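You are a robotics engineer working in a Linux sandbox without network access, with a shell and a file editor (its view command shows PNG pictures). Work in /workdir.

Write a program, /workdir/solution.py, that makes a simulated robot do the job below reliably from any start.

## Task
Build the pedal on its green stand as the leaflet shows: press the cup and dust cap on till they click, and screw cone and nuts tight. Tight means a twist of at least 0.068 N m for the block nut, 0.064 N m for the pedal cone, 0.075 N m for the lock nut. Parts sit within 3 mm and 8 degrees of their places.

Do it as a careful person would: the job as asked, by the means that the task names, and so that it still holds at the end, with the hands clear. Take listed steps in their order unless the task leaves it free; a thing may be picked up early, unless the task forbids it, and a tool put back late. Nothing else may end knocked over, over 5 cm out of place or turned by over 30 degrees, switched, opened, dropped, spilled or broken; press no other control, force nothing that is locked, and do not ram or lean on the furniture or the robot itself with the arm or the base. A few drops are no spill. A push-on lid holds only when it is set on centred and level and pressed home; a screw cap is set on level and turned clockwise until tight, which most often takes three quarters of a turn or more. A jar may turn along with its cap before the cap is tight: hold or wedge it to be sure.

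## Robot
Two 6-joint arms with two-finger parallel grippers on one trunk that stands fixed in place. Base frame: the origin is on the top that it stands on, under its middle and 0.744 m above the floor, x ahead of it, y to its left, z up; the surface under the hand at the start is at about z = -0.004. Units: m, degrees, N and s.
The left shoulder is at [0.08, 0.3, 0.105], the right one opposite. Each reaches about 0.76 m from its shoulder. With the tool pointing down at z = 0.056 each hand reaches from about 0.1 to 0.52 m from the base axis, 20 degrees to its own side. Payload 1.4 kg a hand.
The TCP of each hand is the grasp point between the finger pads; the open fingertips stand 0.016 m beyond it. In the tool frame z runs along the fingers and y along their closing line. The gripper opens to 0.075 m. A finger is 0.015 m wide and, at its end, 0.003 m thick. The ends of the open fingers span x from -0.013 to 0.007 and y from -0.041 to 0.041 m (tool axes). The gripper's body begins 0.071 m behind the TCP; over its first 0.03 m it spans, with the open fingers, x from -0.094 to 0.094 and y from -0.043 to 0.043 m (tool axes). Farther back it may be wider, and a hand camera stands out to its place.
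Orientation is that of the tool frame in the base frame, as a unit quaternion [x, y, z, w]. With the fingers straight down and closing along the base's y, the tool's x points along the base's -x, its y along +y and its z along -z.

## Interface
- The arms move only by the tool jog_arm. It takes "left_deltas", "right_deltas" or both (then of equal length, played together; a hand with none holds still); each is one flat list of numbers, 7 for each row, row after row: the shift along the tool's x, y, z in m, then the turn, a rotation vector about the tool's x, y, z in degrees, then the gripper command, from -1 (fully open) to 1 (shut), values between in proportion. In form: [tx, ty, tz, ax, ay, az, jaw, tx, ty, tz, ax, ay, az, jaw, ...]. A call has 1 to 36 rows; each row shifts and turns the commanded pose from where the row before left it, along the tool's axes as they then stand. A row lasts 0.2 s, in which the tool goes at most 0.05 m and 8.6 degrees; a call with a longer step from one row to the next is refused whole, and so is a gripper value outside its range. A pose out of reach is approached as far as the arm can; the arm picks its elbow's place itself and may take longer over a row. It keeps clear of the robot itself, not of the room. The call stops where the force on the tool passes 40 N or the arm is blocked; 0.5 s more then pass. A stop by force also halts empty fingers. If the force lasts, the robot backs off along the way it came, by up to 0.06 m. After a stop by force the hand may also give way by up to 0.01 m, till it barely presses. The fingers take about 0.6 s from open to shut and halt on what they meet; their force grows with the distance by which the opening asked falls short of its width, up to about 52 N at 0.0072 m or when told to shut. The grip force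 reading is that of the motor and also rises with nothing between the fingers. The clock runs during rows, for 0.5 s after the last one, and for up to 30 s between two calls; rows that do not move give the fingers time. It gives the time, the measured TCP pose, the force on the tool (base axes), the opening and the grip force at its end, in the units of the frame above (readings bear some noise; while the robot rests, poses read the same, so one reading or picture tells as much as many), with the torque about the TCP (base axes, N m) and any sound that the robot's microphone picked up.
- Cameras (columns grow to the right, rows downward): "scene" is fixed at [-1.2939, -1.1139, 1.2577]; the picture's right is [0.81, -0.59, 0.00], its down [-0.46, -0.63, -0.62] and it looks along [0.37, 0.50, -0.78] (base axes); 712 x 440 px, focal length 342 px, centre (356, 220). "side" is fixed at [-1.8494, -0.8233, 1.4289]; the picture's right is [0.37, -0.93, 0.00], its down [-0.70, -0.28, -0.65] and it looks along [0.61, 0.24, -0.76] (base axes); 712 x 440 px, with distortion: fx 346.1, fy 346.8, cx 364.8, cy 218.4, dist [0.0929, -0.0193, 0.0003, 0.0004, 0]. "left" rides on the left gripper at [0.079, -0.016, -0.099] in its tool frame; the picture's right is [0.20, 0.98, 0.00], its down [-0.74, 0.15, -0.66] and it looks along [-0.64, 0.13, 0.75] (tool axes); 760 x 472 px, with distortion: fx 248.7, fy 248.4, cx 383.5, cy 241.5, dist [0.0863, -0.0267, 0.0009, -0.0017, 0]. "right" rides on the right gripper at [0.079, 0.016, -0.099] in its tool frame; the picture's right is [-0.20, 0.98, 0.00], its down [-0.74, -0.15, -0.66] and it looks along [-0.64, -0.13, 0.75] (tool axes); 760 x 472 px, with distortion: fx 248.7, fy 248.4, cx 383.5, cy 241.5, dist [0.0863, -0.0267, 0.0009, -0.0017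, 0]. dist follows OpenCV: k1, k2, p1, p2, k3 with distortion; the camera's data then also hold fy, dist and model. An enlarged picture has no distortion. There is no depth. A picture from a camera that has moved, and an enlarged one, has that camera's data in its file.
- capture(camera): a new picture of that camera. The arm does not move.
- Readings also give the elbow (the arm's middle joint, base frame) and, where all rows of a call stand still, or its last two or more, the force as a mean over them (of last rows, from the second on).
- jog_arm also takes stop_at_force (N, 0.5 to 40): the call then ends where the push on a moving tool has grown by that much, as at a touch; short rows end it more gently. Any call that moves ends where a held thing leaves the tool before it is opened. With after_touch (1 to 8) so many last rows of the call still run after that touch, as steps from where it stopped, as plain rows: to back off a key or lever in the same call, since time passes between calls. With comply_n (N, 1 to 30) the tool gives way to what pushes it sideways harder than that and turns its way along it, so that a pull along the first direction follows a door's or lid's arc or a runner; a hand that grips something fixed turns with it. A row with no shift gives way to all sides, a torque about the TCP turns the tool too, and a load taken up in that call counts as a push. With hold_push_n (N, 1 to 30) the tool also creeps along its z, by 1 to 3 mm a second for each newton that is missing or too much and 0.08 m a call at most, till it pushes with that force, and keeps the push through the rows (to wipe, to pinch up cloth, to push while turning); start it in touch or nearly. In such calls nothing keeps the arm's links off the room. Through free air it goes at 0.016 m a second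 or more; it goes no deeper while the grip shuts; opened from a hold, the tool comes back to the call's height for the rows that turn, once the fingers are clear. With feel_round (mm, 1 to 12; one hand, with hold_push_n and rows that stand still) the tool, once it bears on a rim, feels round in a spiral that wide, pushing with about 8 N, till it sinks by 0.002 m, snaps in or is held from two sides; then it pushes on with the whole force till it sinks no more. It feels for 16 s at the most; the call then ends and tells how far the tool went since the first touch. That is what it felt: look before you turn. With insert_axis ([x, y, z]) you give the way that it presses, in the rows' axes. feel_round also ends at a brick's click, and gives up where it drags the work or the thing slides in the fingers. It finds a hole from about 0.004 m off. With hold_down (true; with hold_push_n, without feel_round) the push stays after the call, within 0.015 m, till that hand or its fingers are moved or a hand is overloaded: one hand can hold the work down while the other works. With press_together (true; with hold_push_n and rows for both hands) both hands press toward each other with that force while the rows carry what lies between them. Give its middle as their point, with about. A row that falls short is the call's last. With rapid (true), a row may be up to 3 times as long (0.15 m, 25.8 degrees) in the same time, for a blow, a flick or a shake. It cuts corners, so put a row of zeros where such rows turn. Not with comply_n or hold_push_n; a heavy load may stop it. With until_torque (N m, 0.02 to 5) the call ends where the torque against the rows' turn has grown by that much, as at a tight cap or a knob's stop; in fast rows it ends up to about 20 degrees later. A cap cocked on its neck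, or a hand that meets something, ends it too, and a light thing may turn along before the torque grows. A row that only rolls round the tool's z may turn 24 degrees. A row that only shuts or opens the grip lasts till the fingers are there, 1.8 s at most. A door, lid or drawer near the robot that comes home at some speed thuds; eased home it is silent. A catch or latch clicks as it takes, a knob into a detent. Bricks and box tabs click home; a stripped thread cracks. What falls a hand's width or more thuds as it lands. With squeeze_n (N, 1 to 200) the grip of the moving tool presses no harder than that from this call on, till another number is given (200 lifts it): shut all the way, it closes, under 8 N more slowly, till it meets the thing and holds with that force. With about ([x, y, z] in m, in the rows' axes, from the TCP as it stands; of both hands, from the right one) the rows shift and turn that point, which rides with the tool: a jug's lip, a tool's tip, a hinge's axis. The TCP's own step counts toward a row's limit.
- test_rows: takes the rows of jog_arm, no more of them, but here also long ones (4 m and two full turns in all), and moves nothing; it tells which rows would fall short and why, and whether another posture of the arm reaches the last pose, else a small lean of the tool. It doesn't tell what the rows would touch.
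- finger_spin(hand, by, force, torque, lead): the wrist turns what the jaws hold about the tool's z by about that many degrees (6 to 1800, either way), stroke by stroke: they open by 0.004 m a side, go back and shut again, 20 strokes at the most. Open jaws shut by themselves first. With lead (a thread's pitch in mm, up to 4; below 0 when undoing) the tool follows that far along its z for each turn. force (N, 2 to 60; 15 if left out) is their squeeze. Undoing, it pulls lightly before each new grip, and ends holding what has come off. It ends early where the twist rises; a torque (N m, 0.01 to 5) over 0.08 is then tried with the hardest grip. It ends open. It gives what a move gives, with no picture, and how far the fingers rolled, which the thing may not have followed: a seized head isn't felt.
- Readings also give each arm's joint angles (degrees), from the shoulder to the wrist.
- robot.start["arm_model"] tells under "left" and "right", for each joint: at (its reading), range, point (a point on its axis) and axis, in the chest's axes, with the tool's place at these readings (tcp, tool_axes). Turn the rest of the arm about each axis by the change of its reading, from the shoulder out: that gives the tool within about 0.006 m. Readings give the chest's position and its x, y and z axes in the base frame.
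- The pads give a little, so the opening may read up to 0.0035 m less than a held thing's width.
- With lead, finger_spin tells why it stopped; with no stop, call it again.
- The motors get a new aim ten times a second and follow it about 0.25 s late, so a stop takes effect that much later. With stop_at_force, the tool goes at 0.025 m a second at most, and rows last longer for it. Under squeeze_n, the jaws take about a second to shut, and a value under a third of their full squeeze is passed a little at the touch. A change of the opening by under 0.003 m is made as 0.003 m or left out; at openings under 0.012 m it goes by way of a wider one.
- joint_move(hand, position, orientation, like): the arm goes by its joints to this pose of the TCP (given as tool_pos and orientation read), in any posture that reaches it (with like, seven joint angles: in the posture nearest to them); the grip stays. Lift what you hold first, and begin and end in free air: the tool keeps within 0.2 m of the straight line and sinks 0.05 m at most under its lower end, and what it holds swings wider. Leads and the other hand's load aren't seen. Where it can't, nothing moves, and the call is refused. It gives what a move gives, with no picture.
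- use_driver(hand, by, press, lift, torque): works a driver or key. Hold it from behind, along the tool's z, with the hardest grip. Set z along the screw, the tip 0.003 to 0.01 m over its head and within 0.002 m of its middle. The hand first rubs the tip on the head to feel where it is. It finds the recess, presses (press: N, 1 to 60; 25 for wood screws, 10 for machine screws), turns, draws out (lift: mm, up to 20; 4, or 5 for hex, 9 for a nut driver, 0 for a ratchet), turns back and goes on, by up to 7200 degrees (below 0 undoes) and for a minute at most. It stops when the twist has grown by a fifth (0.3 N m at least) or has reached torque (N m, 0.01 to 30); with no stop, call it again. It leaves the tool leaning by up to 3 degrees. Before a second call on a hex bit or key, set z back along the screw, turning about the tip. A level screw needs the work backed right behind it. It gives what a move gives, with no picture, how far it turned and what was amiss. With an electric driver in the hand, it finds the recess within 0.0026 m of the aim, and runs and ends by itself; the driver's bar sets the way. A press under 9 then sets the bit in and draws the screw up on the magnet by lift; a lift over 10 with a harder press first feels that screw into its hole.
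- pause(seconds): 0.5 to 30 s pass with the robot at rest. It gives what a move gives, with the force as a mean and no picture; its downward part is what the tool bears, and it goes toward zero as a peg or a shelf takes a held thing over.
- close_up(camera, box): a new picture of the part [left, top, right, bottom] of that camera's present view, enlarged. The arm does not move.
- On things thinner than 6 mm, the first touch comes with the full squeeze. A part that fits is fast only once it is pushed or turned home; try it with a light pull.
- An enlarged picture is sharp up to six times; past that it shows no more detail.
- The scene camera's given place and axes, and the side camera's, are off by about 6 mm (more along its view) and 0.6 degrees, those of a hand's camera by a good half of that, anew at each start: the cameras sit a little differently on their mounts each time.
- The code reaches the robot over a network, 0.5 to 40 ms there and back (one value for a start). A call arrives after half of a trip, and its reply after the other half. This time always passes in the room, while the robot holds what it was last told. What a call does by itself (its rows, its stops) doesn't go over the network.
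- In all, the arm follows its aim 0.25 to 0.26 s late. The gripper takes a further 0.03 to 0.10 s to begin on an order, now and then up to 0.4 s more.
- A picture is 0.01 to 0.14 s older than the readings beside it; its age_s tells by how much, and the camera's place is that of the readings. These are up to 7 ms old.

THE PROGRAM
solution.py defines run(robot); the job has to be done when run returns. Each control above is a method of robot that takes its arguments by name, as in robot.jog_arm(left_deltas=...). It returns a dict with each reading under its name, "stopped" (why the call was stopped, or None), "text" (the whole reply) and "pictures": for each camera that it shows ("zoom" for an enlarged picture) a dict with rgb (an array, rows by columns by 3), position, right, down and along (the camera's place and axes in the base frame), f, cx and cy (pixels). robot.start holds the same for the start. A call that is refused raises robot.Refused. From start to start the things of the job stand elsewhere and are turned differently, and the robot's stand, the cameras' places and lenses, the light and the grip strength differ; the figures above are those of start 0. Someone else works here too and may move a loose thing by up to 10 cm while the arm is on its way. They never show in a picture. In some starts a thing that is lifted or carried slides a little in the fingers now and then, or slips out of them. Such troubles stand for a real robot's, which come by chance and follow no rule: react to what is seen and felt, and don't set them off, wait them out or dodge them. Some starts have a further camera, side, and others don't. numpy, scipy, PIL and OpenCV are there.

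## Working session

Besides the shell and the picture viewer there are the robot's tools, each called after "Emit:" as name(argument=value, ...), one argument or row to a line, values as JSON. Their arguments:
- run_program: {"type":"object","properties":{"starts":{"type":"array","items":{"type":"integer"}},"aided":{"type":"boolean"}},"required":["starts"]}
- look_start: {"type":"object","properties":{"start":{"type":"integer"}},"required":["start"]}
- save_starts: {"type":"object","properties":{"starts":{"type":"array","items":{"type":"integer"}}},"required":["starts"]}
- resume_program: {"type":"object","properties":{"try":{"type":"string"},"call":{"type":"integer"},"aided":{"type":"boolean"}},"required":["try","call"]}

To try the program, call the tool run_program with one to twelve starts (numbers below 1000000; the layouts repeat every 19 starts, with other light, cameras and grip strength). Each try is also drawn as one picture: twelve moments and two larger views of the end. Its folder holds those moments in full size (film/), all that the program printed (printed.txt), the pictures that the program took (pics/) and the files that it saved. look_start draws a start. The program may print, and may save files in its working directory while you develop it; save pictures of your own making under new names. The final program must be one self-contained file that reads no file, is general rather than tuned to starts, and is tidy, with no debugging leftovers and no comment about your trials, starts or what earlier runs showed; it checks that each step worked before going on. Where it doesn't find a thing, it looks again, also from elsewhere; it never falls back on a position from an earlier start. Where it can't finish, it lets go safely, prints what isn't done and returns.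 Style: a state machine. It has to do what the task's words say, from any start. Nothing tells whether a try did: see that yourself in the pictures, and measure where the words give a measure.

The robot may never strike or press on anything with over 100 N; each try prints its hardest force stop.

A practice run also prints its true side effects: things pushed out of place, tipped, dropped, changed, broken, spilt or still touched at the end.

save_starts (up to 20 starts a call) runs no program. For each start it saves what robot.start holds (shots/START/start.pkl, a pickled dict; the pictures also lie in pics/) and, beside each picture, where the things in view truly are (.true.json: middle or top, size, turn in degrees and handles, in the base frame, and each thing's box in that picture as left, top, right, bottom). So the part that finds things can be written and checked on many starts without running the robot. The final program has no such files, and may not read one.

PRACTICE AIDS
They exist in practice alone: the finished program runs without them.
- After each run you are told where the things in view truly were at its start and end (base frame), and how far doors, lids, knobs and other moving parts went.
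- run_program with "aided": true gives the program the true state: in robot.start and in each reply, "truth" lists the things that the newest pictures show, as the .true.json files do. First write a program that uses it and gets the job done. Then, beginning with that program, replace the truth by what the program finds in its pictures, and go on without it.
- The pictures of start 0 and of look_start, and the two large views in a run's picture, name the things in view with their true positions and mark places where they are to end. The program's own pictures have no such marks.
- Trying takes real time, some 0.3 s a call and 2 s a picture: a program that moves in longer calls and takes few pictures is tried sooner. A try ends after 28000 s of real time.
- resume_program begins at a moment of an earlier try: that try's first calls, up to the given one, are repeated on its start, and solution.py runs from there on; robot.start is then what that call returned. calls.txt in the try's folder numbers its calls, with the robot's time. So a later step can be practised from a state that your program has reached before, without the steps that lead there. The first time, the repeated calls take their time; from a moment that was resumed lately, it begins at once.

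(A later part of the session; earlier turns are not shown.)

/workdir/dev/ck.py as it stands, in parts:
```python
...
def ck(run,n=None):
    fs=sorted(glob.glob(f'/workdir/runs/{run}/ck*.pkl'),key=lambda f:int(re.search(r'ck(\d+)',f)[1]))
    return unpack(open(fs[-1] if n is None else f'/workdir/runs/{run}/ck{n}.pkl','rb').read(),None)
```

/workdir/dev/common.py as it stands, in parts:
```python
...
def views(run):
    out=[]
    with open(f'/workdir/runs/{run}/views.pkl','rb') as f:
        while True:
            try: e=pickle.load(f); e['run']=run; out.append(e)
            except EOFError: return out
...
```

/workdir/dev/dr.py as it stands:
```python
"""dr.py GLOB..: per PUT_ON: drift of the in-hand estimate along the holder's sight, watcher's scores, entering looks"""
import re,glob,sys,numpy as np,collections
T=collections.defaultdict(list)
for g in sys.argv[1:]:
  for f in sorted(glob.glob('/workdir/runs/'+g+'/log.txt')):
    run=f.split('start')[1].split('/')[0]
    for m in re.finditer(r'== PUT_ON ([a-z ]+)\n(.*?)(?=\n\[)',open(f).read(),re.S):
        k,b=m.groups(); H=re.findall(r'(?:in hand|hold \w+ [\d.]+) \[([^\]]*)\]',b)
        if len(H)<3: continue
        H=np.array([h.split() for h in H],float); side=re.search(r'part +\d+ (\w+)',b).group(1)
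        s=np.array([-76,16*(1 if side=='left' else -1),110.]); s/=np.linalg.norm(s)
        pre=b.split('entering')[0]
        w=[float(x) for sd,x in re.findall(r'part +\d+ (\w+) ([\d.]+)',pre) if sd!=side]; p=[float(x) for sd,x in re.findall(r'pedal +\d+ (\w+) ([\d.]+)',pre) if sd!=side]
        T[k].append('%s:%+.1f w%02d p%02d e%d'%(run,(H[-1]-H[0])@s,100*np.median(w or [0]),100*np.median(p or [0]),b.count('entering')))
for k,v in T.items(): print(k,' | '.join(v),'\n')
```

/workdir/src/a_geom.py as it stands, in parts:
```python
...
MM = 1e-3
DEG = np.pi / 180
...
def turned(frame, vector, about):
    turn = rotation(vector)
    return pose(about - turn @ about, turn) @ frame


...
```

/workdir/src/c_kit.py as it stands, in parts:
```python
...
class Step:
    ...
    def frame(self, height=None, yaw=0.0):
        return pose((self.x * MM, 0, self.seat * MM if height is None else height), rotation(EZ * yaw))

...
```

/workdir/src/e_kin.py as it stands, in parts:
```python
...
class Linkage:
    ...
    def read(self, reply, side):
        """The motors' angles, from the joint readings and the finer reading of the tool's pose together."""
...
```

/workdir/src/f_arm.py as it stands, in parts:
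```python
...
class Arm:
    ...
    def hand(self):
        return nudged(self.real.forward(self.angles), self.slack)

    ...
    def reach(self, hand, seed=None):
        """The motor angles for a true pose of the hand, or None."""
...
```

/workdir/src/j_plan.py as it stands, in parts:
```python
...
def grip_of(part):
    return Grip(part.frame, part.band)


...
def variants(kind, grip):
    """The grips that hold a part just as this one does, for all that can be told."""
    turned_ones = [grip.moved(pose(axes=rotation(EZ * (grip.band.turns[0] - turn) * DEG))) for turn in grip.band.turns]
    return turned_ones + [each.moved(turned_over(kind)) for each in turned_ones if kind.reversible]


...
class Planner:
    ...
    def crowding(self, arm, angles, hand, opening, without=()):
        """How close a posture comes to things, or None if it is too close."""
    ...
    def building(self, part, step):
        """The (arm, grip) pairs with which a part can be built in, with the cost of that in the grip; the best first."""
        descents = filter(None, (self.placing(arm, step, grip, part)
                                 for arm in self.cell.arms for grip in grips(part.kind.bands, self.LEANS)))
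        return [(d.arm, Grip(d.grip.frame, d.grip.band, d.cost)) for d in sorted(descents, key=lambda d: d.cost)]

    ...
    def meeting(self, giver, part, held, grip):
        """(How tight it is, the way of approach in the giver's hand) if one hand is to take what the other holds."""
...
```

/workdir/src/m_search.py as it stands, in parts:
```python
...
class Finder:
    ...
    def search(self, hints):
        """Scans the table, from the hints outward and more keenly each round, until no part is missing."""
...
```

```bash
cd /workdir/dev && cat fx; for r in 216 217; do echo == $r; grep -v -e patch -e test_rows ../runs/033_start$r/log.txt | grep -B9 "SETBACK FIX" | grep -v "part \|pedal " | cut -c1-130; done; grep -B3 -A3 LIFTED ../runs/033_start21[03]/log.txt | cut -d/ -f4- | cut -c1-120
```

```text
#!/bin/bash
# fx RUN: the strokes just before each FIX setback
grep -vE "test_rows|crept|pedal" /workdir/runs/$1/log.txt | grep -E "turning|shut|turned|SETBACK FIX|part" | awk '/turning/{t=$2" lean"int($4)" hi"int($5)" sp"int($6)} /part/{p=$2} /shut/{s=sprintf("p%s S%s:%.1f/%d",p,$2,$3*1000,$4)} /turned/{s=s sprintf(" %s:%.1f/%.2f", $2,$3*1000,$5)} /SETBACK/{sub(/.*Setback/,""); print t,"|",s,"|",substr($0,1,100)}'
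== 216
  at [-25.95   0.08 138.17] lean [-0.07  0.14] yaw -66.2 in hand [-25.95   0.08 138.17] [-0.  0.  1.]
  shut 146 0.0093 29.6 
  turned 127 0.009 28.8 0.1
  turned 108 0.0093 30.2 0.19
  turned 90 0.0093 30.3 0.195
  turned 71 0.0099 25.2 0.17
  !! 905 jog_arm {'stopped': 'stopped in row 3 (left hand): the held thing left the tool; the commanded pose is now the measured o
[905 1263s 2457w 206c p252] SETBACK FIX Setback('the left arm was stopped: stopped in row 3 (left hand): the held thing left the t
--
  at [-25.95   0.21 138.79] lean [0.02 0.19] yaw -59.9 in hand [-25.95   0.21 138.79] [0. 0. 1.]
  shut 155 0.0096 25.9 
  turned 135 0.0096 24.8 0.21333333333333335
  turned 115 0.0102 29.4 0.22
  turned 95 0.0102 28.5 0.11
  turned 75 0.0093 23.3 0.21
  turned 55 0.0099 26.2 0.2
  !! 957 jog_arm {'stopped': 'stopped in row 4 (left hand): the held thing left the tool; the commanded pose is now the measured o
[957 1333s 2649w 212c p260] SETBACK FIX Setback('the left arm was stopped: stopped in row 4 (left hand): the held thing left the t
--
  at [-25.96   0.   138.75] lean [-0.07  0.01] yaw -76.1 in hand [-25.96   0.   138.75] [-0.  0.  1.]
  shut 135 0.0093 28.8 
  turned 114 0.0102 26.5 0.19
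  turned 93 0.0105 27.3 0.14
  turned 72 0.0093 22.1 0.1
  turned 51 0.0099 25.1 0.2
  !! 1040 jog_arm {'stopped': 'stopped in row 4 (left hand): the held thing left the tool; the commanded pose is now the measured 
[1040 1464s 3040w 222c p275] SETBACK FIX Setback('the left arm was stopped: stopped in row 4 (left hand): the held thing left the 
--
  at [ 26.01   0.04 138.48] lean [-0.02 -0.  ] yaw -60.3 in hand [ 26.01   0.04 138.48] [-0. -0.  1.]
  at [ 26.01  -0.01 138.32] lean [0.08 0.14] yaw -61.8 in hand [ 26.01  -0.01 138.32] [0. 0. 1.]
  shut 90 0.009 28.9 
  turned 68 0.0096 23.9 0.155
  !! 1456 jog_arm {'stopped': 'stopped in row 4 (left hand): the held thing left the tool; the commanded pose is now the measured 
[1456 2104s 4697w 274c p356] SETBACK FIX Setback('the left arm was stopped: stopped in row 4 (left hand): the held thing left the 
== 217
  at [-25.96  -0.04 142.77] lean [0.02 0.55] yaw -28.8 in hand [-25.96  -0.04 142.77] [0.   0.01 1.  ]
[820 1143s 2081w 492c p231] == FIX block nut
  turning left lean 28.000000000000007 192.12595982903792 50.00000000000002
  at [-25.98  -0.03 142.36] lean [-0.01 -0.15] yaw -30.7 in hand [-25.98  -0.03 142.36] [-0. -0.  1.]
  short [ 30.12  47.64  17.56  84.69 101.4   23.82] [ 30.29  46.95  17.64  81.03 101.89  24.58]
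[830 1165s 2097w 495c p232] SETBACK FIX Setback('the left arm has fallen short')
--
  at [-25.99  -0.02 142.2 ] lean [ 0.   -0.12] yaw -30.8 in hand [-25.99  -0.02 142.2 ] [ 0. -0.  1.]
  at [-26.02   0.02 142.57] lean [-0.03 -0.07] yaw -32.4 in hand [-26.02   0.02 142.57] [-0. -0.  1.]
  at [-26.03   0.04 143.22] lean [-0.03 -0.  ] yaw -26.6 in hand [-26.03   0.04 143.22] [-0. -0.  1.]
  short [ 32.67  46.4   26.81  85.13 112.57  52.04] [ 32.27  44.75  28.7   81.22 112.    51.55]
[861 1202s 2130w 500c p238] SETBACK FIX Setback('the left arm has fallen short')
--
  at [ 26.07  -0.24 137.91] lean [-0.02 -0.33] yaw -25.7 in hand [ 26.07  -0.24 137.91] [-0.   -0.01  1.  ]
  at [ 26.    -0.02 137.87] lean [ 0.03 -0.03] yaw -25.1 in hand [ 26.    -0.02 137.87] [ 0. -0.  1.]
  shut 184 0.0091 30.2 
  turned 166 0.0101 26.8 0.21999999999999997
  !! 1518 jog_arm {'stopped': 'stopped in row 4 (left hand): the held thing left the tool; the commanded pose is now the measured 
[1518 2176s 4702w 586c p360] SETBACK FIX Setback('the left arm was stopped: stopped in row 4 (left hand): the held thing left the 
--
  at [  0.03  -0.06 161.66] lean [ 0.02 -0.03] yaw -12.5 in hand [  0.03  -0.06 161.66] [ 0. -0.  1.]
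  shut 198 0.0005 46.2 LIFTED
  at [  0.03  -0.06 161.78] lean [0.05 0.01] yaw -13.1 in hand [  0.03  -0.06 161.78] [0. 0. 1.]
  shut 198 0.0002 41.4 LIFTED
  at [  0.01  -0.01 161.74] lean [0.01 0.05] yaw -13.7 in hand [  0.01  -0.01 161.74] [0. 0. 1.]
[2485 3407s 7283w 761c p618] SETBACK FIX Setback('the fingers are not on the lock nut')
log.txt-   pedal 397 left 0.49/481 [-0.1 -0.1 -0.9]
log.txt-   part  397 left 0.64/222 [ 0.2 -0.1  0.1]
log.txt-  at [  0.1    0.04 144.54] lean [0.07 0.03] yaw -105.3 in hand [  0.1    0.04 144.54] [0. 0. 1.]
log.txt:  shut 104 0.0132 25.0 LIFTED
log.txt-  turned 84 0.0149 26.1 0.2866666666666667
log.txt-  sight 398 left 0.56 [-0.4 -1.7  0.3  0.3 -0.2 -0.1]
log.txt-  stand moved 0.5622023948246571 [0.04 1.41 0.   0.   0.   0.11]
--
log.txt-   pedal 379 left 0.53/488 [-0.   0.1 -0.1]
log.txt-   part  379 left 0.75/209 [ 0.1  0.2 -0.1]
log.txt-  at [  0.11   0.1  148.74] lean [-0.04  0.08] yaw 15.9 in hand [  0.11   0.1  148.74] [-0.  0.  1.]
log.txt:  shut 121 0.015 10.8 LIFTED
log.txt-  turned -14 0.0135 13.0 0.07
log.txt-   pedal 380 left 0.52/478 [-0.1 -0.2  0.1]
log.txt-   part  380 left 0.73/214 [ 0.2 -0.1  0.2]
```

```bash
cd /workdir/dev && sed -n '/== PUT_ON end plate/,/SETBACK/p' ../runs/033_start209/log.txt | grep -e crept -e '!!' | head; sed -n '536,552p' ../runs/033_start209/calls.txt | cut -c1-260; ls ../runs/033_start209/ | tr '\n' ' '; cat ck.py; sed -n 1,135p ../src/f_arm.py
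```

```text
   crept [-0.04  0.03 -1.21]
536 761.6 s close_up
537 762.1 s test_rows
538 763.5 s jog_arm
539 764.8 s jog_arm
540 765.9 s jog_arm
541 766.8 s jog_arm
542 767.8 s jog_arm
543 768.7 s jog_arm
544 769.8 s jog_arm
545 769.8 s close_up
546 769.9 s close_up
547 770.9 s pause
548 771.0 s close_up
549 772.6 s pause
550 773.8 s jog_arm
551 774.8 s pause
552 775.8 s jog_arm
calls.txt ck100.pkl ck215.pkl ck294.pkl ck461.pkl ck552.pkl ck560.pkl ck563.pkl ck566.pkl ck575.pkl ck578.pkl ck581.pkl ck587.pkl film film.png log.txt pics printed.txt solution.py views.pkl from common import *
import re,io
exec(open('/workdir/dev/rec.py').read().split('class _P')[1].join(['class _P','']).split('def tweak')[0])
def ck(run,n=None):
    fs=sorted(glob.glob(f'/workdir/runs/{run}/ck*.pkl'),key=lambda f:int(re.search(r'ck(\d+)',f)[1]))
    return unpack(open(fs[-1] if n is None else f'/workdir/runs/{run}/ck{n}.pkl','rb').read(),None)
from e_kin import *


# ---------------------------------------------------------------- one arm

class Setback(Exception):
    """A step that did not work out and may be tried again."""


class Impasse(Setback):
    """A step for which no plan was found."""


class Arm:
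    """Moves one arm to true poses, in spite of its friction and of the flaws in its readings."""
    WIDEST = 75 * MM
    HIGH = np.array([0, -20, 80, 85, 90, 0]) * DEG
    PARKED = np.array([18, -20, 80, 85, 90, 0]) * DEG
    STEP_SCATTER = np.array([0.12, 0.25, 0.25, 0.15, 0.15, 0.15]) * DEG
    SLACK = spread(0.7 * MM, 0.12 * DEG)
    STIFFNESS = np.array([80, 80, 80, 10, 10, 10])
    LIMIT_MARGIN = 2 * DEG
    MOST_LAG = 3.5 * DEG
    ROW_DECIMALS = 4  # the robot rounds each row to so many; the remainder is carried over to the next

    def __init__(self, robot, side):
        self.robot, self.side = robot, side
        self.outward = 1 if side == "left" else -1
        self.told = self.drawn = self.real = Linkage(robot.start, side)
        self.sightings = []
        self.slack = np.zeros(6)
        self.remainder = np.zeros(6)
        self.travelled = 0.0
        self.lag = np.outer([-1, 1], [0.35, 0.6, 0.8, 0.9, 0.65, 0.65]) * DEG
        self.opening = self.WIDEST
        self.part = self.twin = self.way_out = None
        self.sounds = []
        self._take(robot.start)
        self.aim, self.adrift = self.angles, True
        self.lens = robot.start["pictures"][side]
        self.told_eye = apply(inverse(self.hand), self.lens["position"])
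        axes = Rotation.from_matrix(np.transpose([self.lens[k] for k in ("right", "down", "along")])).as_matrix()
        self.mount = pose(np.array([79, -16 * self.outward, -99]) * MM, self.hand[:3, :3].T @ axes)
        self.links = [Shape(50).lathe([(radius, -radius), (radius, norm(link) / MM + radius)])
                      for radius, link in zip(LINK_RADII, np.diff(self.told.points[1:5], axis=0))]

    def _take(self, reply):
        self.reply = reply
        self.angles = self.told.read(reply, self.side)
        self.width = reply[self.side + "_gripper_width"]
        self.sounds += [str(reply["heard"])] if reply.get("heard") else []

    # where it is

    @property
    def hand(self):
        return nudged(self.real.forward(self.angles), self.slack)

    @property
    def foot(self):
        return self.real.points[0]

    def reach(self, hand, seed=None):
        """The motor angles for a true pose of the hand, or None."""
        if seed is None:
            seed = np.array([0, 20, 85, 45, 90, 0]) * DEG
            wrist = apply(hand, np.array([-44, 0, -166]) * MM)
            seed[0] = wrap(heading(self.real.forward(seed)[:3, 3] - self.foot) - heading(wrist - self.foot))
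            seed[5] = -heading(self.real.forward(seed)[:3, :3].T @ hand[:3, 0])
        angles = self.real.solve(nudged(hand, -self.slack), seed)
        return angles if self.real.margin(angles) > self.LIMIT_MARGIN else None

    def hand_bodies(self, hand, width, camera=CAMERA_ROOM):
        fingers = [(shape, hand @ pose(EY * side * width / 2)) for side, shape in FINGERS.items()]
        return [*fingers, (PALM, hand), (camera, hand @ self.mount)]

    def load(self, hand):
        return [(self.part.shape, hand @ self.part.frame)] if self.part else []

    def link_bodies(self, angles, linkage=None):
        points = (linkage or self.real).chain(angles)[1]
        return [(shape, pose(a, upright(b - a))) for shape, a, b in zip(self.links, points[1:], points[2:])]

    def bodies(self, angles=None):
        hand, angles = (self.hand, self.angles) if angles is None else (self.real.forward(angles), angles)
        return self.hand_bodies(hand, self.width) + self.link_bodies(angles) + self.load(hand)

    def told_gap(self, angles, twin_angles, enough):
        """The gap between the arms as the robot itself reckons it. It cuts short any move that would close this gap."""
        return clearance(*(arm.hand_bodies(arm.told.forward(at), 0)[2:] + arm.link_bodies(at, arm.told)
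                           for arm, at in ((self, angles), (self.twin, twin_angles))), enough)

    def allowed_beside(self, angles, twin_postures):
        return all(self.told_gap(angles, twin_angles, 11 * MM) >= 11 * MM for twin_angles in twin_postures)

    def learn(self, angles, camera, information):
        """Takes in where the camera truly is at these motor angles; information is that of its pose."""
        to_hand = lever((camera @ inverse(self.mount))[:3, 3] - camera[:3, 3])
        covariance = to_hand @ np.linalg.inv(information + np.eye(6)) @ to_hand.T + self.SLACK
        self.sightings.append((angles, camera, covariance))
        self.recalibrate()

    def recalibrate(self):
        self.real = self.drawn.calibrated([(angles, camera @ inverse(self.mount), covariance)
                                           for angles, camera, covariance in self.sightings])
        self.slack = np.zeros(6)

    # moving

    def steps(self, path):
        """The shifts and turns, in the tool's axes, that take the commanded pose along the motor angles of path."""
        frames = [self.told.forward(angles) for angles in (self.aim, *path)]
        return np.array([difference(inverse(a) @ b, HERE) for a, b in itertools.pairwise(frames)]) / np.repeat([1, DEG], 3)

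    def allows(self, path):
        """Whether the robot would follow the path without giving way to its own body."""
        steps = self.steps(path[::-1][::len(path) // 36 + 1][::-1])
        rows = np.c_[steps, np.zeros(len(steps))].ravel().tolist()
        text = self.robot.test_rows(**{self.side + "_deltas": rows})["text"]  # DEV
        if "every row" not in text: trace("  !! test_rows", text[-200:], path[-1] / DEG)  # DEV
        return "would meet" not in text  # DEV
        return "would meet" not in self.robot.test_rows(**{self.side + "_deltas": rows})["text"]

    def command(self, aims, openings=None, **options):
        """Sends the motors through aims, a row or more for each. Tells why the call stopped early, if it did."""
        rows = []
        for aim, opening in zip(aims, [self.opening] * len(aims) if openings is None else openings):
            aim = np.clip(aim, self.told.limits[:, 0] + 0.5 * DEG, self.told.limits[:, 1] - 0.5 * DEG)
            for count in itertools.count(1):
                steps = self.steps(np.linspace(self.aim, aim, count + 1)[1:])
                if (np.linalg.norm(steps.reshape(-1, 2, 3), axis=2) < (48 * MM, 8.3)).all():
                    break
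            jaw = np.clip(1 - 2 * opening / self.WIDEST, -1, 1)
            for step in steps:
                rows.append([*(step + self.remainder).round(self.ROW_DECIMALS), jaw])
```

```bash
cd /workdir/dev && sed -n 135,160p ../src/f_arm.py; cat > /tmp/q.py <<'E'
from ck import *
np.set_printoptions(precision=1,suppress=True,linewidth=170)
V={e['n']:e for e in views('033_start209')}
for n in (160,162,164,167): print(n,V[n]['angles']/DEG,V[n]['hand'][:3,3]/MM)
j=ck('033_start209',552); c=j.cell; P=j.planner; a=c.arms[1]; p=a.part; s=j.step
print(a.told.limits.T/DEG, a.lag/DEG,[x.foot/MM for x in c.arms])
print(p.frame[:3,3]/MM,p.frame[:3,2])
for k in range(2):
  for z in (135.5,140,150,160,170,187):
    h=grip_of(p).hand(s.frame(z*MM,k*np.pi)); q=a.reach(h)
    print(k,z,None if q is None else (q/DEG,P.crowding(a,q,h,.024,[p])))
def lean(g): return round(np.degrees(np.arctan2(-g.frame[0,2],-g.frame[2,2])))
b=P.building(p,s); print([(x.side[0],lean(g),g.band.x,round(g.cost,1)) for x,g in b])
print([ (lean(g),[bool(P.meeting(a,p,grip_of(p),v)) for v in variants(p.kind,g)]) for x,g in b if x is not a])
E
PYTHONPATH=.:$PYTHONPATH python3 /tmp/q.py; PYTHONPATH=.:$PYTHONPATH python3 ov.py 033_start209 163 165 167 -s0.6 -c3
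```

```text
                rows.append([*(step + self.remainder).round(self.ROW_DECIMALS), jaw])
                self.remainder += step - rows[-1][:6]
            self.travelled += sweep(aim - self.aim) + 0.1 * MM
            self.aim, self.opening = aim, opening
        for first in range(0, len(rows), 36):
            deltas = {self.side + "_deltas": np.ravel(rows[first:first + 36]).tolist()}
            self._take(self.robot.jog_arm(**deltas, **options))
            if self.reply["stopped"]:
                self.twin._take(self.reply)
                for arm in (self, self.twin):
                    arm.aim, arm.adrift = arm.angles, True
                return self.reply["stopped"]
        return None

    def leading(self, path):
        """Aims that lead each joint along path by the lag that its friction causes, and each joint's last way."""
        aims, way = [], np.zeros(6)
        for before, angles in zip([self.angles, *path], path):
            way = np.clip(way + (angles - before) / (0.04 * DEG), -1, 1)
            aims.append(angles + (self.lag[0] * (1 - way) + self.lag[1] * (1 + way)) / 2)
        return aims, way

    def drive(self, path, free=True):
        """Goes through the motor angles of path; in free air it learns the joints' lag from where it ends."""
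        aims, way = self.leading(path)
        brisk = sweep(path[-1] - [self.angles, *path][-2]) > 15 * MM
160 [52.9 42.1 32.1 70.6 91.8 10.2] [-17.3  -1.2 200.8]
162 [52.9 42.1 32.1 70.6 91.8 10.2] [-17.3  -1.2 200.8]
164 [52.9 46.8 25.5 74.8 91.9 11. ] [-19.5  -0.4 187.4]
167 [52.7 45.6 30.1 73.  91.2 10. ] [-16.9   0.4 174.2]
[[-148.  -88.    2.  -88.    2. -118.]
 [ 173.  118.  175.   88.  178.  118.]] [[-0.4 -0.6 -1.1 -0.9 -0.8 -0.7]
 [ 0.3  1.   0.4  1.   0.6  0.6]] [array([  52.1, -353.9,   57.9]), array([505.3,  29.5,  62.8])]
[21.2 -0.   0.3] [-0.5  0.  -0.8]
0 135.5 None
0 140 None
0 150 None
0 160 None
0 170 None
0 187 None
1 135.5 (array([52.7, 41.7, 42.8, 64.5, 92. , 11.2]), None)
1 140 (array([52.7, 42.4, 40.5, 66.1, 92. , 11.2]), None)
1 150 (array([52.6, 44.4, 34.4, 70.1, 92. , 11.1]), np.float64(0.0))
1 160 (array([52.6, 48. , 25.2, 75.7, 92. , 11.1]), np.float64(0.0))
1 170 None
1 187 None
[('r', 35, -21, np.float64(0.5)), ('r', 42, 21, np.float64(0.6)), ('r', 42, -21, np.float64(0.7)), ('r', 50, -21, np.float64(0.8)), ('r', 50, 21, np.float64(0.8)), ('r', 60, -21, np.float64(1.0)), ('r', 60, 21, np.float64(1.0)), ('r', 70, 21, np.float64(1.2)), ('r', 70, -21, np.float64(1.2)), ('r', 90, 21, np.float64(1.4)), ('r', 80, -21, np.float64(1.4)), ('r', 80, 21, np.float64(1.4)), ('r', 90, -21, np.float64(1.5)), ('r', 35, -21, np.float64(3.5)), ('r', 42, 21, np.float64(3.5)), ('r', 42, -21, np.float64(3.6)), ('r', 50, 21, np.float64(3.7)), ('r', 50, -21, np.float64(3.7)), ('r', 60, 21, np.float64(3.8)), ('r', 60, -21, np.float64(3.8)), ('r', 70, -21, np.float64(4.0)), ('r', 70, 21, np.float64(4.1)), ('r', 80, -21, np.float64(4.2)), ('r', 80, 21, np.float64(4.3)), ('r', 90, -21, np.float64(4.5)), ('r', 90, 21, np.float64(4.6))]
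[]
```

View /workdir/pics/m.png

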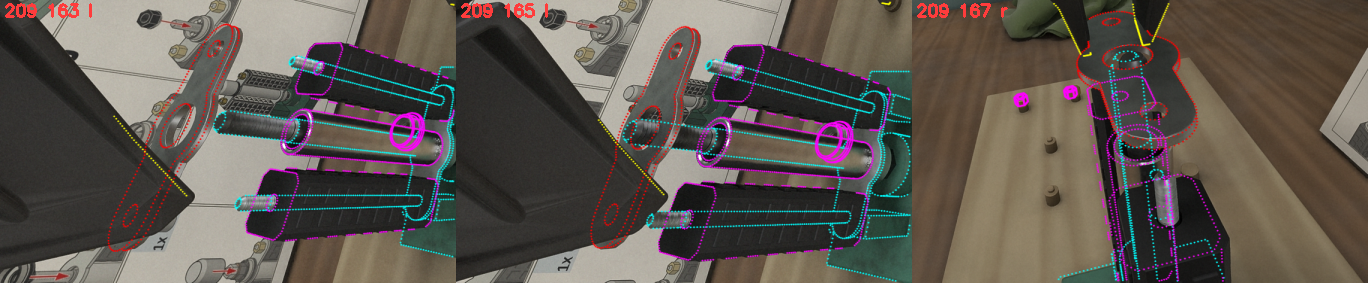

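```bash
cd /workdir/dev && cat > ns.py <<'E'
"""ns.py GLOB..: per screwed part: strokes with the firm squeeze, peak twists, first shut width"""
import re,glob,sys,numpy as np
for g in sys.argv[1:]:
  for f in sorted(glob.glob('/workdir/runs/'+g+'/log.txt')):
    out=[]
    for m in re.finditer(r'== FIX (block nut|cone|lock nut)\n(.*?)(?=\n\[)',open(f).read(),re.S):
        S=re.findall(r'shut \S+ ([\d.]+) ([\d.]+) ?(\w*)\n((?:  turned.*\n|   crept.*\n)*)',m[2]+'\n'); S=[s for s in S if float(s[1])>19]
        pk=[max([float(x) for x in re.findall(r'turned \S+ \S+ \S+ ([-\d.]+)',s[3])] or [0]) for s in S]; l=re.search(r'lean (\d+)',m[2])
        out.append('%s%s:%d/%d w%.1f'%(m[1][0],l and l[1],len(S),sum(p>.17 for p in pk),1000*np.median([float(s[0]) for s in S] or [0])))
    print(f.split('start')[1][:3],' '.join(out))
E
python3 ns.py '031*' '033*'
```

```text
190 b14:13/3 w9.2 b21:5/2 w9.2 c21:5/2 w13.3 l21:17/2 w11.5
191 b28:5/2 w9.2 b14:8/2 w9.2 c14:0/0 w0.0 c14:0/0 w0.0 c14:0/0 w0.0 c14:4/2 w13.3 l14:5/3 w11.5
192 b14:10/0 w9.2 b14:0/0 w0.0 b14:0/0 w0.0 b14:0/0 w0.0 b14:0/0 w0.0 b14:1/0 w9.2 b14:1/0 w16.5 b14:1/0 w9.2 b14:1/0 w9.2 b14:7/6 w9.2 b21:8/2 w9.2 b21:7/7 w9.2 c14:4/2 w13.2 l14:6/3 w11.2
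194 b21:14/2 w10.3 b14:9/3 w9.2 c14:4/2 w13.2 l14:5/3 w11.2
195 b21:10/3 w10.1 b21:7/0 w10.4 b21:0/0 w0.0 b21:7/5 w9.4 c21:4/2 w13.3 l21:12/3 w11.2
196 b28:6/2 w9.3 b21:6/4 w9.3 c36:4/2 w13.5 l36:8/2 w11.4
197 b21:5/5 w9.2 b21:6/2 w9.2 c21:3/2 w13.2 l28:7/3 w11.2
198 b21:7/4 w9.2 b14:3/2 w9.2 c14:4/2 w13.2 l14:5/3 w11.2
199 b28:8/2 w9.3 b14:9/2 w9.3 c21:4/2 w13.3 l21:12/2 w11.3 l21:2/2 w11.3
200 b21:4/0 w10.1 b21:6/4 w9.1 b21:8/2 w10.0 c21:5/3 w13.3 l28:12/3 w11.3
201 b28:10/2 w9.3 b14:10/3 w9.4 c21:5/2 w13.2 l21:9/3 w11.4
204 
205 b21:14/3 w9.8 b21:13/2 w10.6 c21:4/3 w13.2 l28:9/3 w11.2
206 b28:9/8 w9.2 b21:5/3 w9.2 c28:4/2 w13.2 l36:15/3 w11.2
208 b28:11/3 w9.4 b21:17/4 w9.0 c28:4/2 w13.3 l36:10/2 w11.2
209 
210 b21:7/4 w9.2 b14:5/3 w9.2 c14:6/3 w13.2 l21:6/3 w11.2
211 b21:4/2 w9.4 b21:7/2 w9.2 c14:4/2 w13.3 l14:6/3 w11.2
212 b21:10/3 w9.2 b14:11/4 w9.2 c21:6/3 w13.2 l21:8/3 w11.2
213 b21:14/2 w9.4 b14:13/2 w10.5 c14:4/2 w13.2 l21:6/3 w11.2
214 b21:9/2 w10.3 b21:11/2 w10.2 c21:5/2 w13.2 l21:6/2 w11.2
215 b28:3/2 w9.2 b21:6/2 w9.2 c36:3/2 w13.3 l36:15/2 w11.3
216 b21:4/2 w9.3 b21:2/2 w9.4 b21:4/4 w9.3 b21:8/8 w9.3 b14:6/2 w9.3 b21:8/8 w9.1 c21:4/2 w13.2 l21:17/2 w11.4
217 b28:0/0 w0.0 b28:0/0 w0.0 b45:8/2 w10.0 b28:8/3 w9.4 b36:7/7 w9.1 c36:10/3 w13.2 l45:3/0 w0.5 l36:10/3 w11.3
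```

```bash
cd /workdir/dev && grep -v -e patch -e test_rows -e crept ../runs/033_start217/log.txt | sed -n '/== PUT_ON washer/,/SETBACK/p' | grep -v "pedal" | cut -c1-120 | head -75;  grep -v -e patch -e test_rows -e crept ../runs/033_start217/log.txt | sed -n '/== CHECK lock nut/,/SETBACK/p' | cut -c1-110 | head -50
```

```text
[2236 3142s 6706w 705c p527] == PUT_ON washer
   part  527 left 0.64/161 [ 3.  -2.5  1.3]
  hold True 0.0149 [ 2.65  0.11 12.12] [-0.57 -0.01 -0.82]
   part  528 left 0.64/161 [ 2.8 -2.3  1.2]
   part  531 right 0.34/40 [-0.9  1.3  0.7]
   slid? 531 right 0.43/40 [-0.9  1.4  0.4]
  at [  0.27   3.64 187.68] lean [-0.4 -0.8] yaw -0.6 in hand [ 2.69  0.13 12.09] [-0.58 -0.01 -0.81]
   part  532 left 0.60/157 [ 3.2 -2.7  1.4]
   part  535 right 0.32/70 [-0.4 -0.5 -0.8]
   slid? 535 right 0.39/71 [ 0.1 -0.2 -1.2]
  at [  0.22   3.66 187.62] lean [-0.42 -0.85] yaw -0.6 in hand [ 2.7   0.14 12.06] [-0.58 -0.01 -0.81]
  REPOST
   part  536 left 0.61/154 [ 3.5 -3.   1.5]
   part  537 right 0.37/41 [-0.2 -0.2 -0.2]
   slid? 537 right 0.59/48 [ 1.7 -0.3 -4.1]
  at [  0.14   3.66 187.55] lean [-0.36 -0.77] yaw -0.6 in hand [ 2.75  0.16 11.99] [-0.58 -0.01 -0.81]
   part  538 left 0.65/155 [ 2.5 -2.2  1.1]
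   part  540 right 0.66/39 [ 2.3  1.  -2.9]
  at [ -0.65   3.02 169.7 ] lean [1.   0.39] yaw -2.3 in hand [ 2.79  0.16 11.96] [-0.58 -0.01 -0.82]
   part  541 left 0.49/210 [ 9.8 -7.5  4.1]
   slid? 541 left 0.60/159 [ 1.1 -1.   0.5]
   part  542 right 0.53/44 [-1.6  1.5 -0.6]
  at [ -3.5    2.52 172.79] lean [ 2.25 -0.39] yaw 1.2 in hand [ 2.43  0.4  12.32] [-0.56 -0.03 -0.83]
   part  543 left 0.60/175 [ 3.7 -3.   1.6]
   part  544 right 0.59/32 [ 1.4 -0.2 -0.7]
  at [  1.     0.57 166.55] lean [-0.47  0.23] yaw -1.6 in hand [ 2.73  0.28 12.01] [-0.58 -0.01 -0.81]
   part  545 left 0.65/163 [ 2.4 -2.   1. ]
   part  546 right 0.56/40 [ 0.5  0.2 -0.6]
  at [ -0.34   0.96 167.08] lean [0.35 0.21] yaw -2.4 in hand [ 2.72  0.25 12.02] [-0.57 -0.01 -0.82]
   part  547 left 0.65/159 [ 2.7 -2.3  1.2]
   part  548 right 0.59/40 [-0.   0.1  0.2]
  at [ -0.72   0.76 167.18] lean [0.78 0.68] yaw -4.5 in hand [ 2.71  0.23 12.04] [-0.57 -0.01 -0.82]
  entering
   part  549 left 0.56/196 [ 4.5 -4.   2.2]
   part  550 right 0.62/38 [-0.1 -0.3  0.4]
  at [  1.54  -0.86 161.56] lean [0.02 1.59] yaw -5.0 in hand [ 2.82  0.3  11.94] [-0.58 -0.01 -0.82]
  entered True
   part  551 left 0.53/202 [ 8.6 -7.1  4. ]
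   part  552 right 0.61/39 [-0.   0.5 -0.8]
  at [ -1.    -0.33 160.7 ] lean [-0.5   1.21] yaw -1.1 in hand [ 2.89  0.65 11.63] [-0.61 -0.01 -0.79]
   part  553 left 0.51/206 [ 8.3 -6.7  3.4]
   part  554 right 0.62/36 [-0.1 -0.1  0.1]
  at [ -0.76   0.3  161.04] lean [0.03 0.56] yaw -1.0 in hand [ 2.88  0.68 11.6 ] [-0.61 -0.02 -0.79]
   part  555 left 0.53/201 [ 8.1 -6.7  3.3]
   part  556 right 0.60/36 [ 0.1  0.  -0.1]
  at [ -0.88  -0.04 160.87] lean [0.33 0.19] yaw -1.4 in hand [ 2.88  0.73 11.52] [-0.6  -0.02 -0.8 ]
   part  558 left 0.53/186 [ 7.9 -6.3  3.2]
   part  559 right 0.67/37 [-1.2 -0.5  2.6]
  at [ -0.29   1.44 161.66] lean [0.72 0.06] yaw -0.2 in hand [ 2.83  0.65 11.48] [-0.6  -0.02 -0.8 ]
   part  560 left 0.49/210 [11.  -8.7  4.3]
   part  561 right 0.61/32 [ 0.6  0.  -0.5]
  at [ -1.27  -0.68 160.7 ] lean [-0.81  0.8 ] yaw -0.2 in hand [ 2.99  0.63 11.39] [-0.62 -0.01 -0.78]
   part  562 left 0.54/200 [ 8.  -6.5  3. ]
   part  563 right 0.55/41 [-0.2  0.8 -0.7]
  at [ -0.12   1.73 161.95] lean [-0.55 -0.28] yaw 0.0 in hand [ 2.82  0.62 11.56] [-0.62 -0.   -0.79]
[2309 3205s 6872w 726c p564] SETBACK PUT_ON Setback('the washer does not slide down')
[2313 3211s 6893w 726c p564] == PUT_ON washer
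   part  564 left 0.54/203 [ 8.6 -7.   3.1]
  hold True 0.0146 [ 2.79  0.67 11.5 ] [-0.61 -0.01 -0.79]
   part  565 left 0.51/191 [ 7.5 -6.   2.5]
   part  566 right 0.39/47 [0.1 0.6 0.3]
   slid? 566 right 0.44/45 [0.3 1.  0.2]
  at [ -2.55  -2.17 189.07] lean [ 0.23 -1.43] yaw -0.0 in hand [ 3.49  0.54 10.74] [-0.62  0.   -0.79]
   part  567 left 0.52/200 [ 7.1 -5.6  2.5]
   part  568 right 0.43/56 [0.9 0.3 0. ]
  at [ -1.73   1.75 172.24] lean [ 0.55 -0.25] yaw 0.4 in hand [ 3.66  0.54 10.43] [-0.62 -0.   -0.79]
   part  569 left 0.54/200 [ 7.1 -5.7  2.6]
   part  570 right 0.45/58 [ 0.6  1.2 -1. ]
  at [ -0.2    1.85 166.66] lean [ 0.69 -0.08] yaw -0.5 in hand [ 3.76  0.56 10.2 ] [-0.61 -0.01 -0.79]
   part  571 left 0.44/212 [12.  -9.9  4.4]
   part  572 right 0.48/54 [0.6 0.4 0. ]
  at [ -0.6    0.11 166.14] lean [0.62 1.51] yaw 0.4 in hand [3.92 0.56 9.99] [-0.63 -0.01 -0.78]
   part  573 left 0.52/201 [ 6.8 -5.6  2.5]
   part  574 right 0.47/53 [0.4 0.5 0.1]
  at [ -0.87  -0.19 166.32] lean [1.74 1.  ] yaw 2.6 in hand [ 3.82  0.56 10.04] [-0.61 -0.02 -0.79]
[2437 3350s 7136w 753c p606] == CHECK lock nut
  released
   pedal 607 left 0.60/462 [-1.6  0.1 -1.1]
   part  607 left 0.82/233 [ 0.  -0.1 -0.1]
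   pedal 608 right 0.50/458 [1.1 0.6 0.3]
   part  608 right 0.70/232 [0.9 0.1 0.3]
  at [  0.15  -0.26 161.86] lean [-0.1  -0.11] yaw -13.5 in hand [  0.15  -0.26 161.86] [-0. -0.  1.]
[2441 3351s 7140w 754c p609] == FIX lock nut
  turning left lean 45.0 197.85790237382795 120.00000000000001
   pedal 609 left 0.57/453 [-0.3  0.  -0.8]
   part  609 left 0.69/232 [ 1.4 -1.1  0.6]
  at [  0.    -0.   161.87] lean [-0.04  0.01] yaw -13.3 in hand [  0.    -0.   161.87] [-0.  0.  1.]
   pedal 610 left 0.58/505 [ 0.  -0.5  0.3]
   part  610 left 0.67/232 [ 1.4 -1.   0.4]
  at [  0.01   0.01 161.86] lean [-0.04  0.02] yaw -13.8 in hand [  0.01   0.01 161.86] [-0.  0.  1.]
   pedal 611 left 0.59/497 [-0.3  0.7  1.4]
   part  611 left 0.63/232 [ 1.3 -0.9  0.4]
  at [  0.01   0.01 161.86] lean [-0.04  0.01] yaw -13.6 in hand [  0.01   0.01 161.86] [-0.  0.  1.]
   pedal 612 left 0.52/501 [-1.7 -1.6 -1.4]
   part  612 left 0.82/232 [0.  0.1 0.1]
  at [  0.01   0.   161.94] lean [ 0.01 -0.09] yaw -14.0 in hand [  0.01   0.   161.94] [ 0. -0.  1.]
   pedal 613 left 0.49/414 [ 3.1  0.  -0.1]
   part  613 left 0.69/213 [1.2 0.2 0.3]
  at [  0.06  -0.12 161.89] lean [ 0.06 -0.09] yaw -11.7 in hand [  0.06  -0.12 161.89] [ 0. -0.  1.]
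   pedal 614 left 0.52/457 [0.8 0.4 0.3]
   part  614 left 0.70/213 [0.6 0.1 0.1]
  at [  0.04  -0.09 161.87] lean [ 0.04 -0.05] yaw -11.8 in hand [  0.04  -0.09 161.87] [ 0. -0.  1.]
  shut 198 0.0005 38.4 
   pedal 615 left 0.50/399 [-1.  -1.4  0.4]
   part  615 left 0.71/209 [-0.8 -0.6 -0.6]
  at [  0.03  -0.06 161.66] lean [ 0.02 -0.03] yaw -12.5 in hand [  0.03  -0.06 161.66] [ 0. -0.  1.]
  shut 198 0.0005 46.2 LIFTED
   pedal 616 left 0.50/414 [ 0.3  1.1 -0.7]
   part  616 left 0.72/204 [1.1 0.3 0.5]
  at [  0.03  -0.06 161.78] lean [0.05 0.01] yaw -13.1 in hand [  0.03  -0.06 161.78] [0. 0. 1.]
  shut 198 0.0002 41.4 LIFTED
   pedal 617 left 0.50/411 [-0.1  0.2 -0.3]
   part  617 left 0.70/207 [0.9 0.4 0.2]
  at [  0.01  -0.01 161.74] lean [0.01 0.05] yaw -13.7 in hand [  0.01  -0.01 161.74] [0. 0. 1.]
[2485 3407s 7283w 761c p618] SETBACK FIX Setback('the fingers are not on the lock nut')
[2490 3413s 7303w 761c p618] == CHECK lock nut
  released
   pedal 618 left 0.55/450 [-1.9 -1.2  1.4]
   part  618 left 0.69/208 [ 0.2 -0.   0. ]
  at [  0.07  -0.12 161.73] lean [0.   0.32] yaw -13.7 in hand [  0.07  -0.12 161.73] [0.   0.01 1.  ]
[2491 3413s 7304w 762c p619] == FIX lock nut
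  turning left lean 36.00000000000001 192.89311185733192 109.99999999999999
   pedal 619 left 0.62/459 [-0.1  1.1 -1.4]
   part  619 left 0.84/234 [ 0.9 -0.7  0.8]
  at [ -0.     0.   161.85] lean [0.   0.07] yaw -13.3 in hand [ -0.     0.   161.85] [0. 0. 1.]
```

```bash
cd /workdir/dev && PYTHONPATH=.:$PYTHONPATH python3 ov.py 033_start217 527 551 552 614 615 617 -s0.6 -c3; python3 dr.py '033*' | grep -E "^(washer|ball cage|block nut|lock nut)"; grep -h -A1 "== PUT_ON washer" ../runs/033*/log.txt | grep part | cut -c1-60 | tr '\n' '|'
```

```text
block nut 205:-0.9 w55 p53 e1 | 205:-0.6 w59 p62 e1 | 206:-0.7 w48 p60 e3 | 206:-0.4 w56 p56 e2 | 208:-1.1 w51 p68 e2 | 208:-0.9 w63 p62 e1 | 210:+0.1 w41 p56 e1 | 210:-1.1 w59 p56 e1 | 211:-1.6 w00 p56 e1 | 211:-2.0 w61 p53 e2 | 212:+0.2 w70 p65 e2 | 212:-1.7 w48 p52 e1 | 213:+0.1 w62 p48 e1 | 213:-0.7 w61 p59 e2 | 214:-0.7 w73 p71 e2 | 214:+0.9 w59 p62 e2 | 215:-1.5 w68 p72 e1 | 215:-0.6 w69 p54 e1 | 216:-0.2 w62 p67 e2 | 216:+0.6 w57 p73 e1 | 217:+0.4 w69 p54 e2 | 217:+1.2 w50 p74 e1 
ball cage 205:+0.0 w46 p54 e1 | 206:-2.1 w38 p53 e1 | 208:+2.0 w45 p56 e1 | 210:-0.1 w43 p50 e1 | 211:+0.4 w42 p56 e1 | 212:-1.0 w39 p49 e1 | 213:-0.8 w38 p43 e1 | 214:+1.2 w44 p51 e1 | 215:-0.6 w47 p55 e2 | 216:-1.3 w37 p53 e1 | 217:+0.6 w42 p53 e2 
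washer 205:-1.4 w61 p57 e1 | 206:-0.7 w56 p56 e3 | 208:-0.0 w55 p56 e4 | 210:-1.4 w42 p49 e1 | 211:-2.0 w47 p52 e2 | 212:-3.7 w48 p56 e2 | 213:-2.7 w43 p41 e1 | 214:+0.8 w42 p47 e2 | 215:+0.0 w51 p55 e1 | 216:-0.1 w53 p45 e2 | 217:-0.5 w54 p52 e1 | 217:-2.4 w45 p47 e2 
lock nut 205:-1.7 w71 p55 e2 | 206:+0.3 w53 p40 e1 | 208:-0.1 w67 p52 e1 | 210:-2.3 w65 p41 e2 | 211:-1.3 w77 p53 e1 | 212:+1.7 w62 p56 e1 | 213:-1.7 w57 p39 e4 | 214:+0.1 w67 p38 e3 | 215:+1.0 w68 p56 e1 | 216:-2.1 w76 p47 e1 | 217:-0.3 w61 p47 e1 
   part  418 left 0.68/161 [-0.6 -3.4  1.2]|   part  382 right 0.59/159 [ 3.  -2.4  1.4]|   part  714 right 0.67/155 [-15.3  12.9  -4.8]|   part  406 left 0.70/164 [-1.9 -2.6  1.2]|   part  463 left 0.61/185 [ 0.8 -6.7  2.5]|   part  378 left 0.68/157 [-2.2 -2.5  1.2]|   part  412 left 0.70/158 [-1.8 -3.2  1.3]|   part  448 left 0.56/203 [  1.5 -12.9   4.3]|   part  431 right 0.66/163 [ 2.7 -3.2  1.4]|   part  507 left 0.63/185 [-0.7 -8.2  2.9]|   part  527 left 0.64/161 [ 3.  -2.5  1.3]|   part  564 left 0.54/203 [ 8.6 -7.   3.1]|
```

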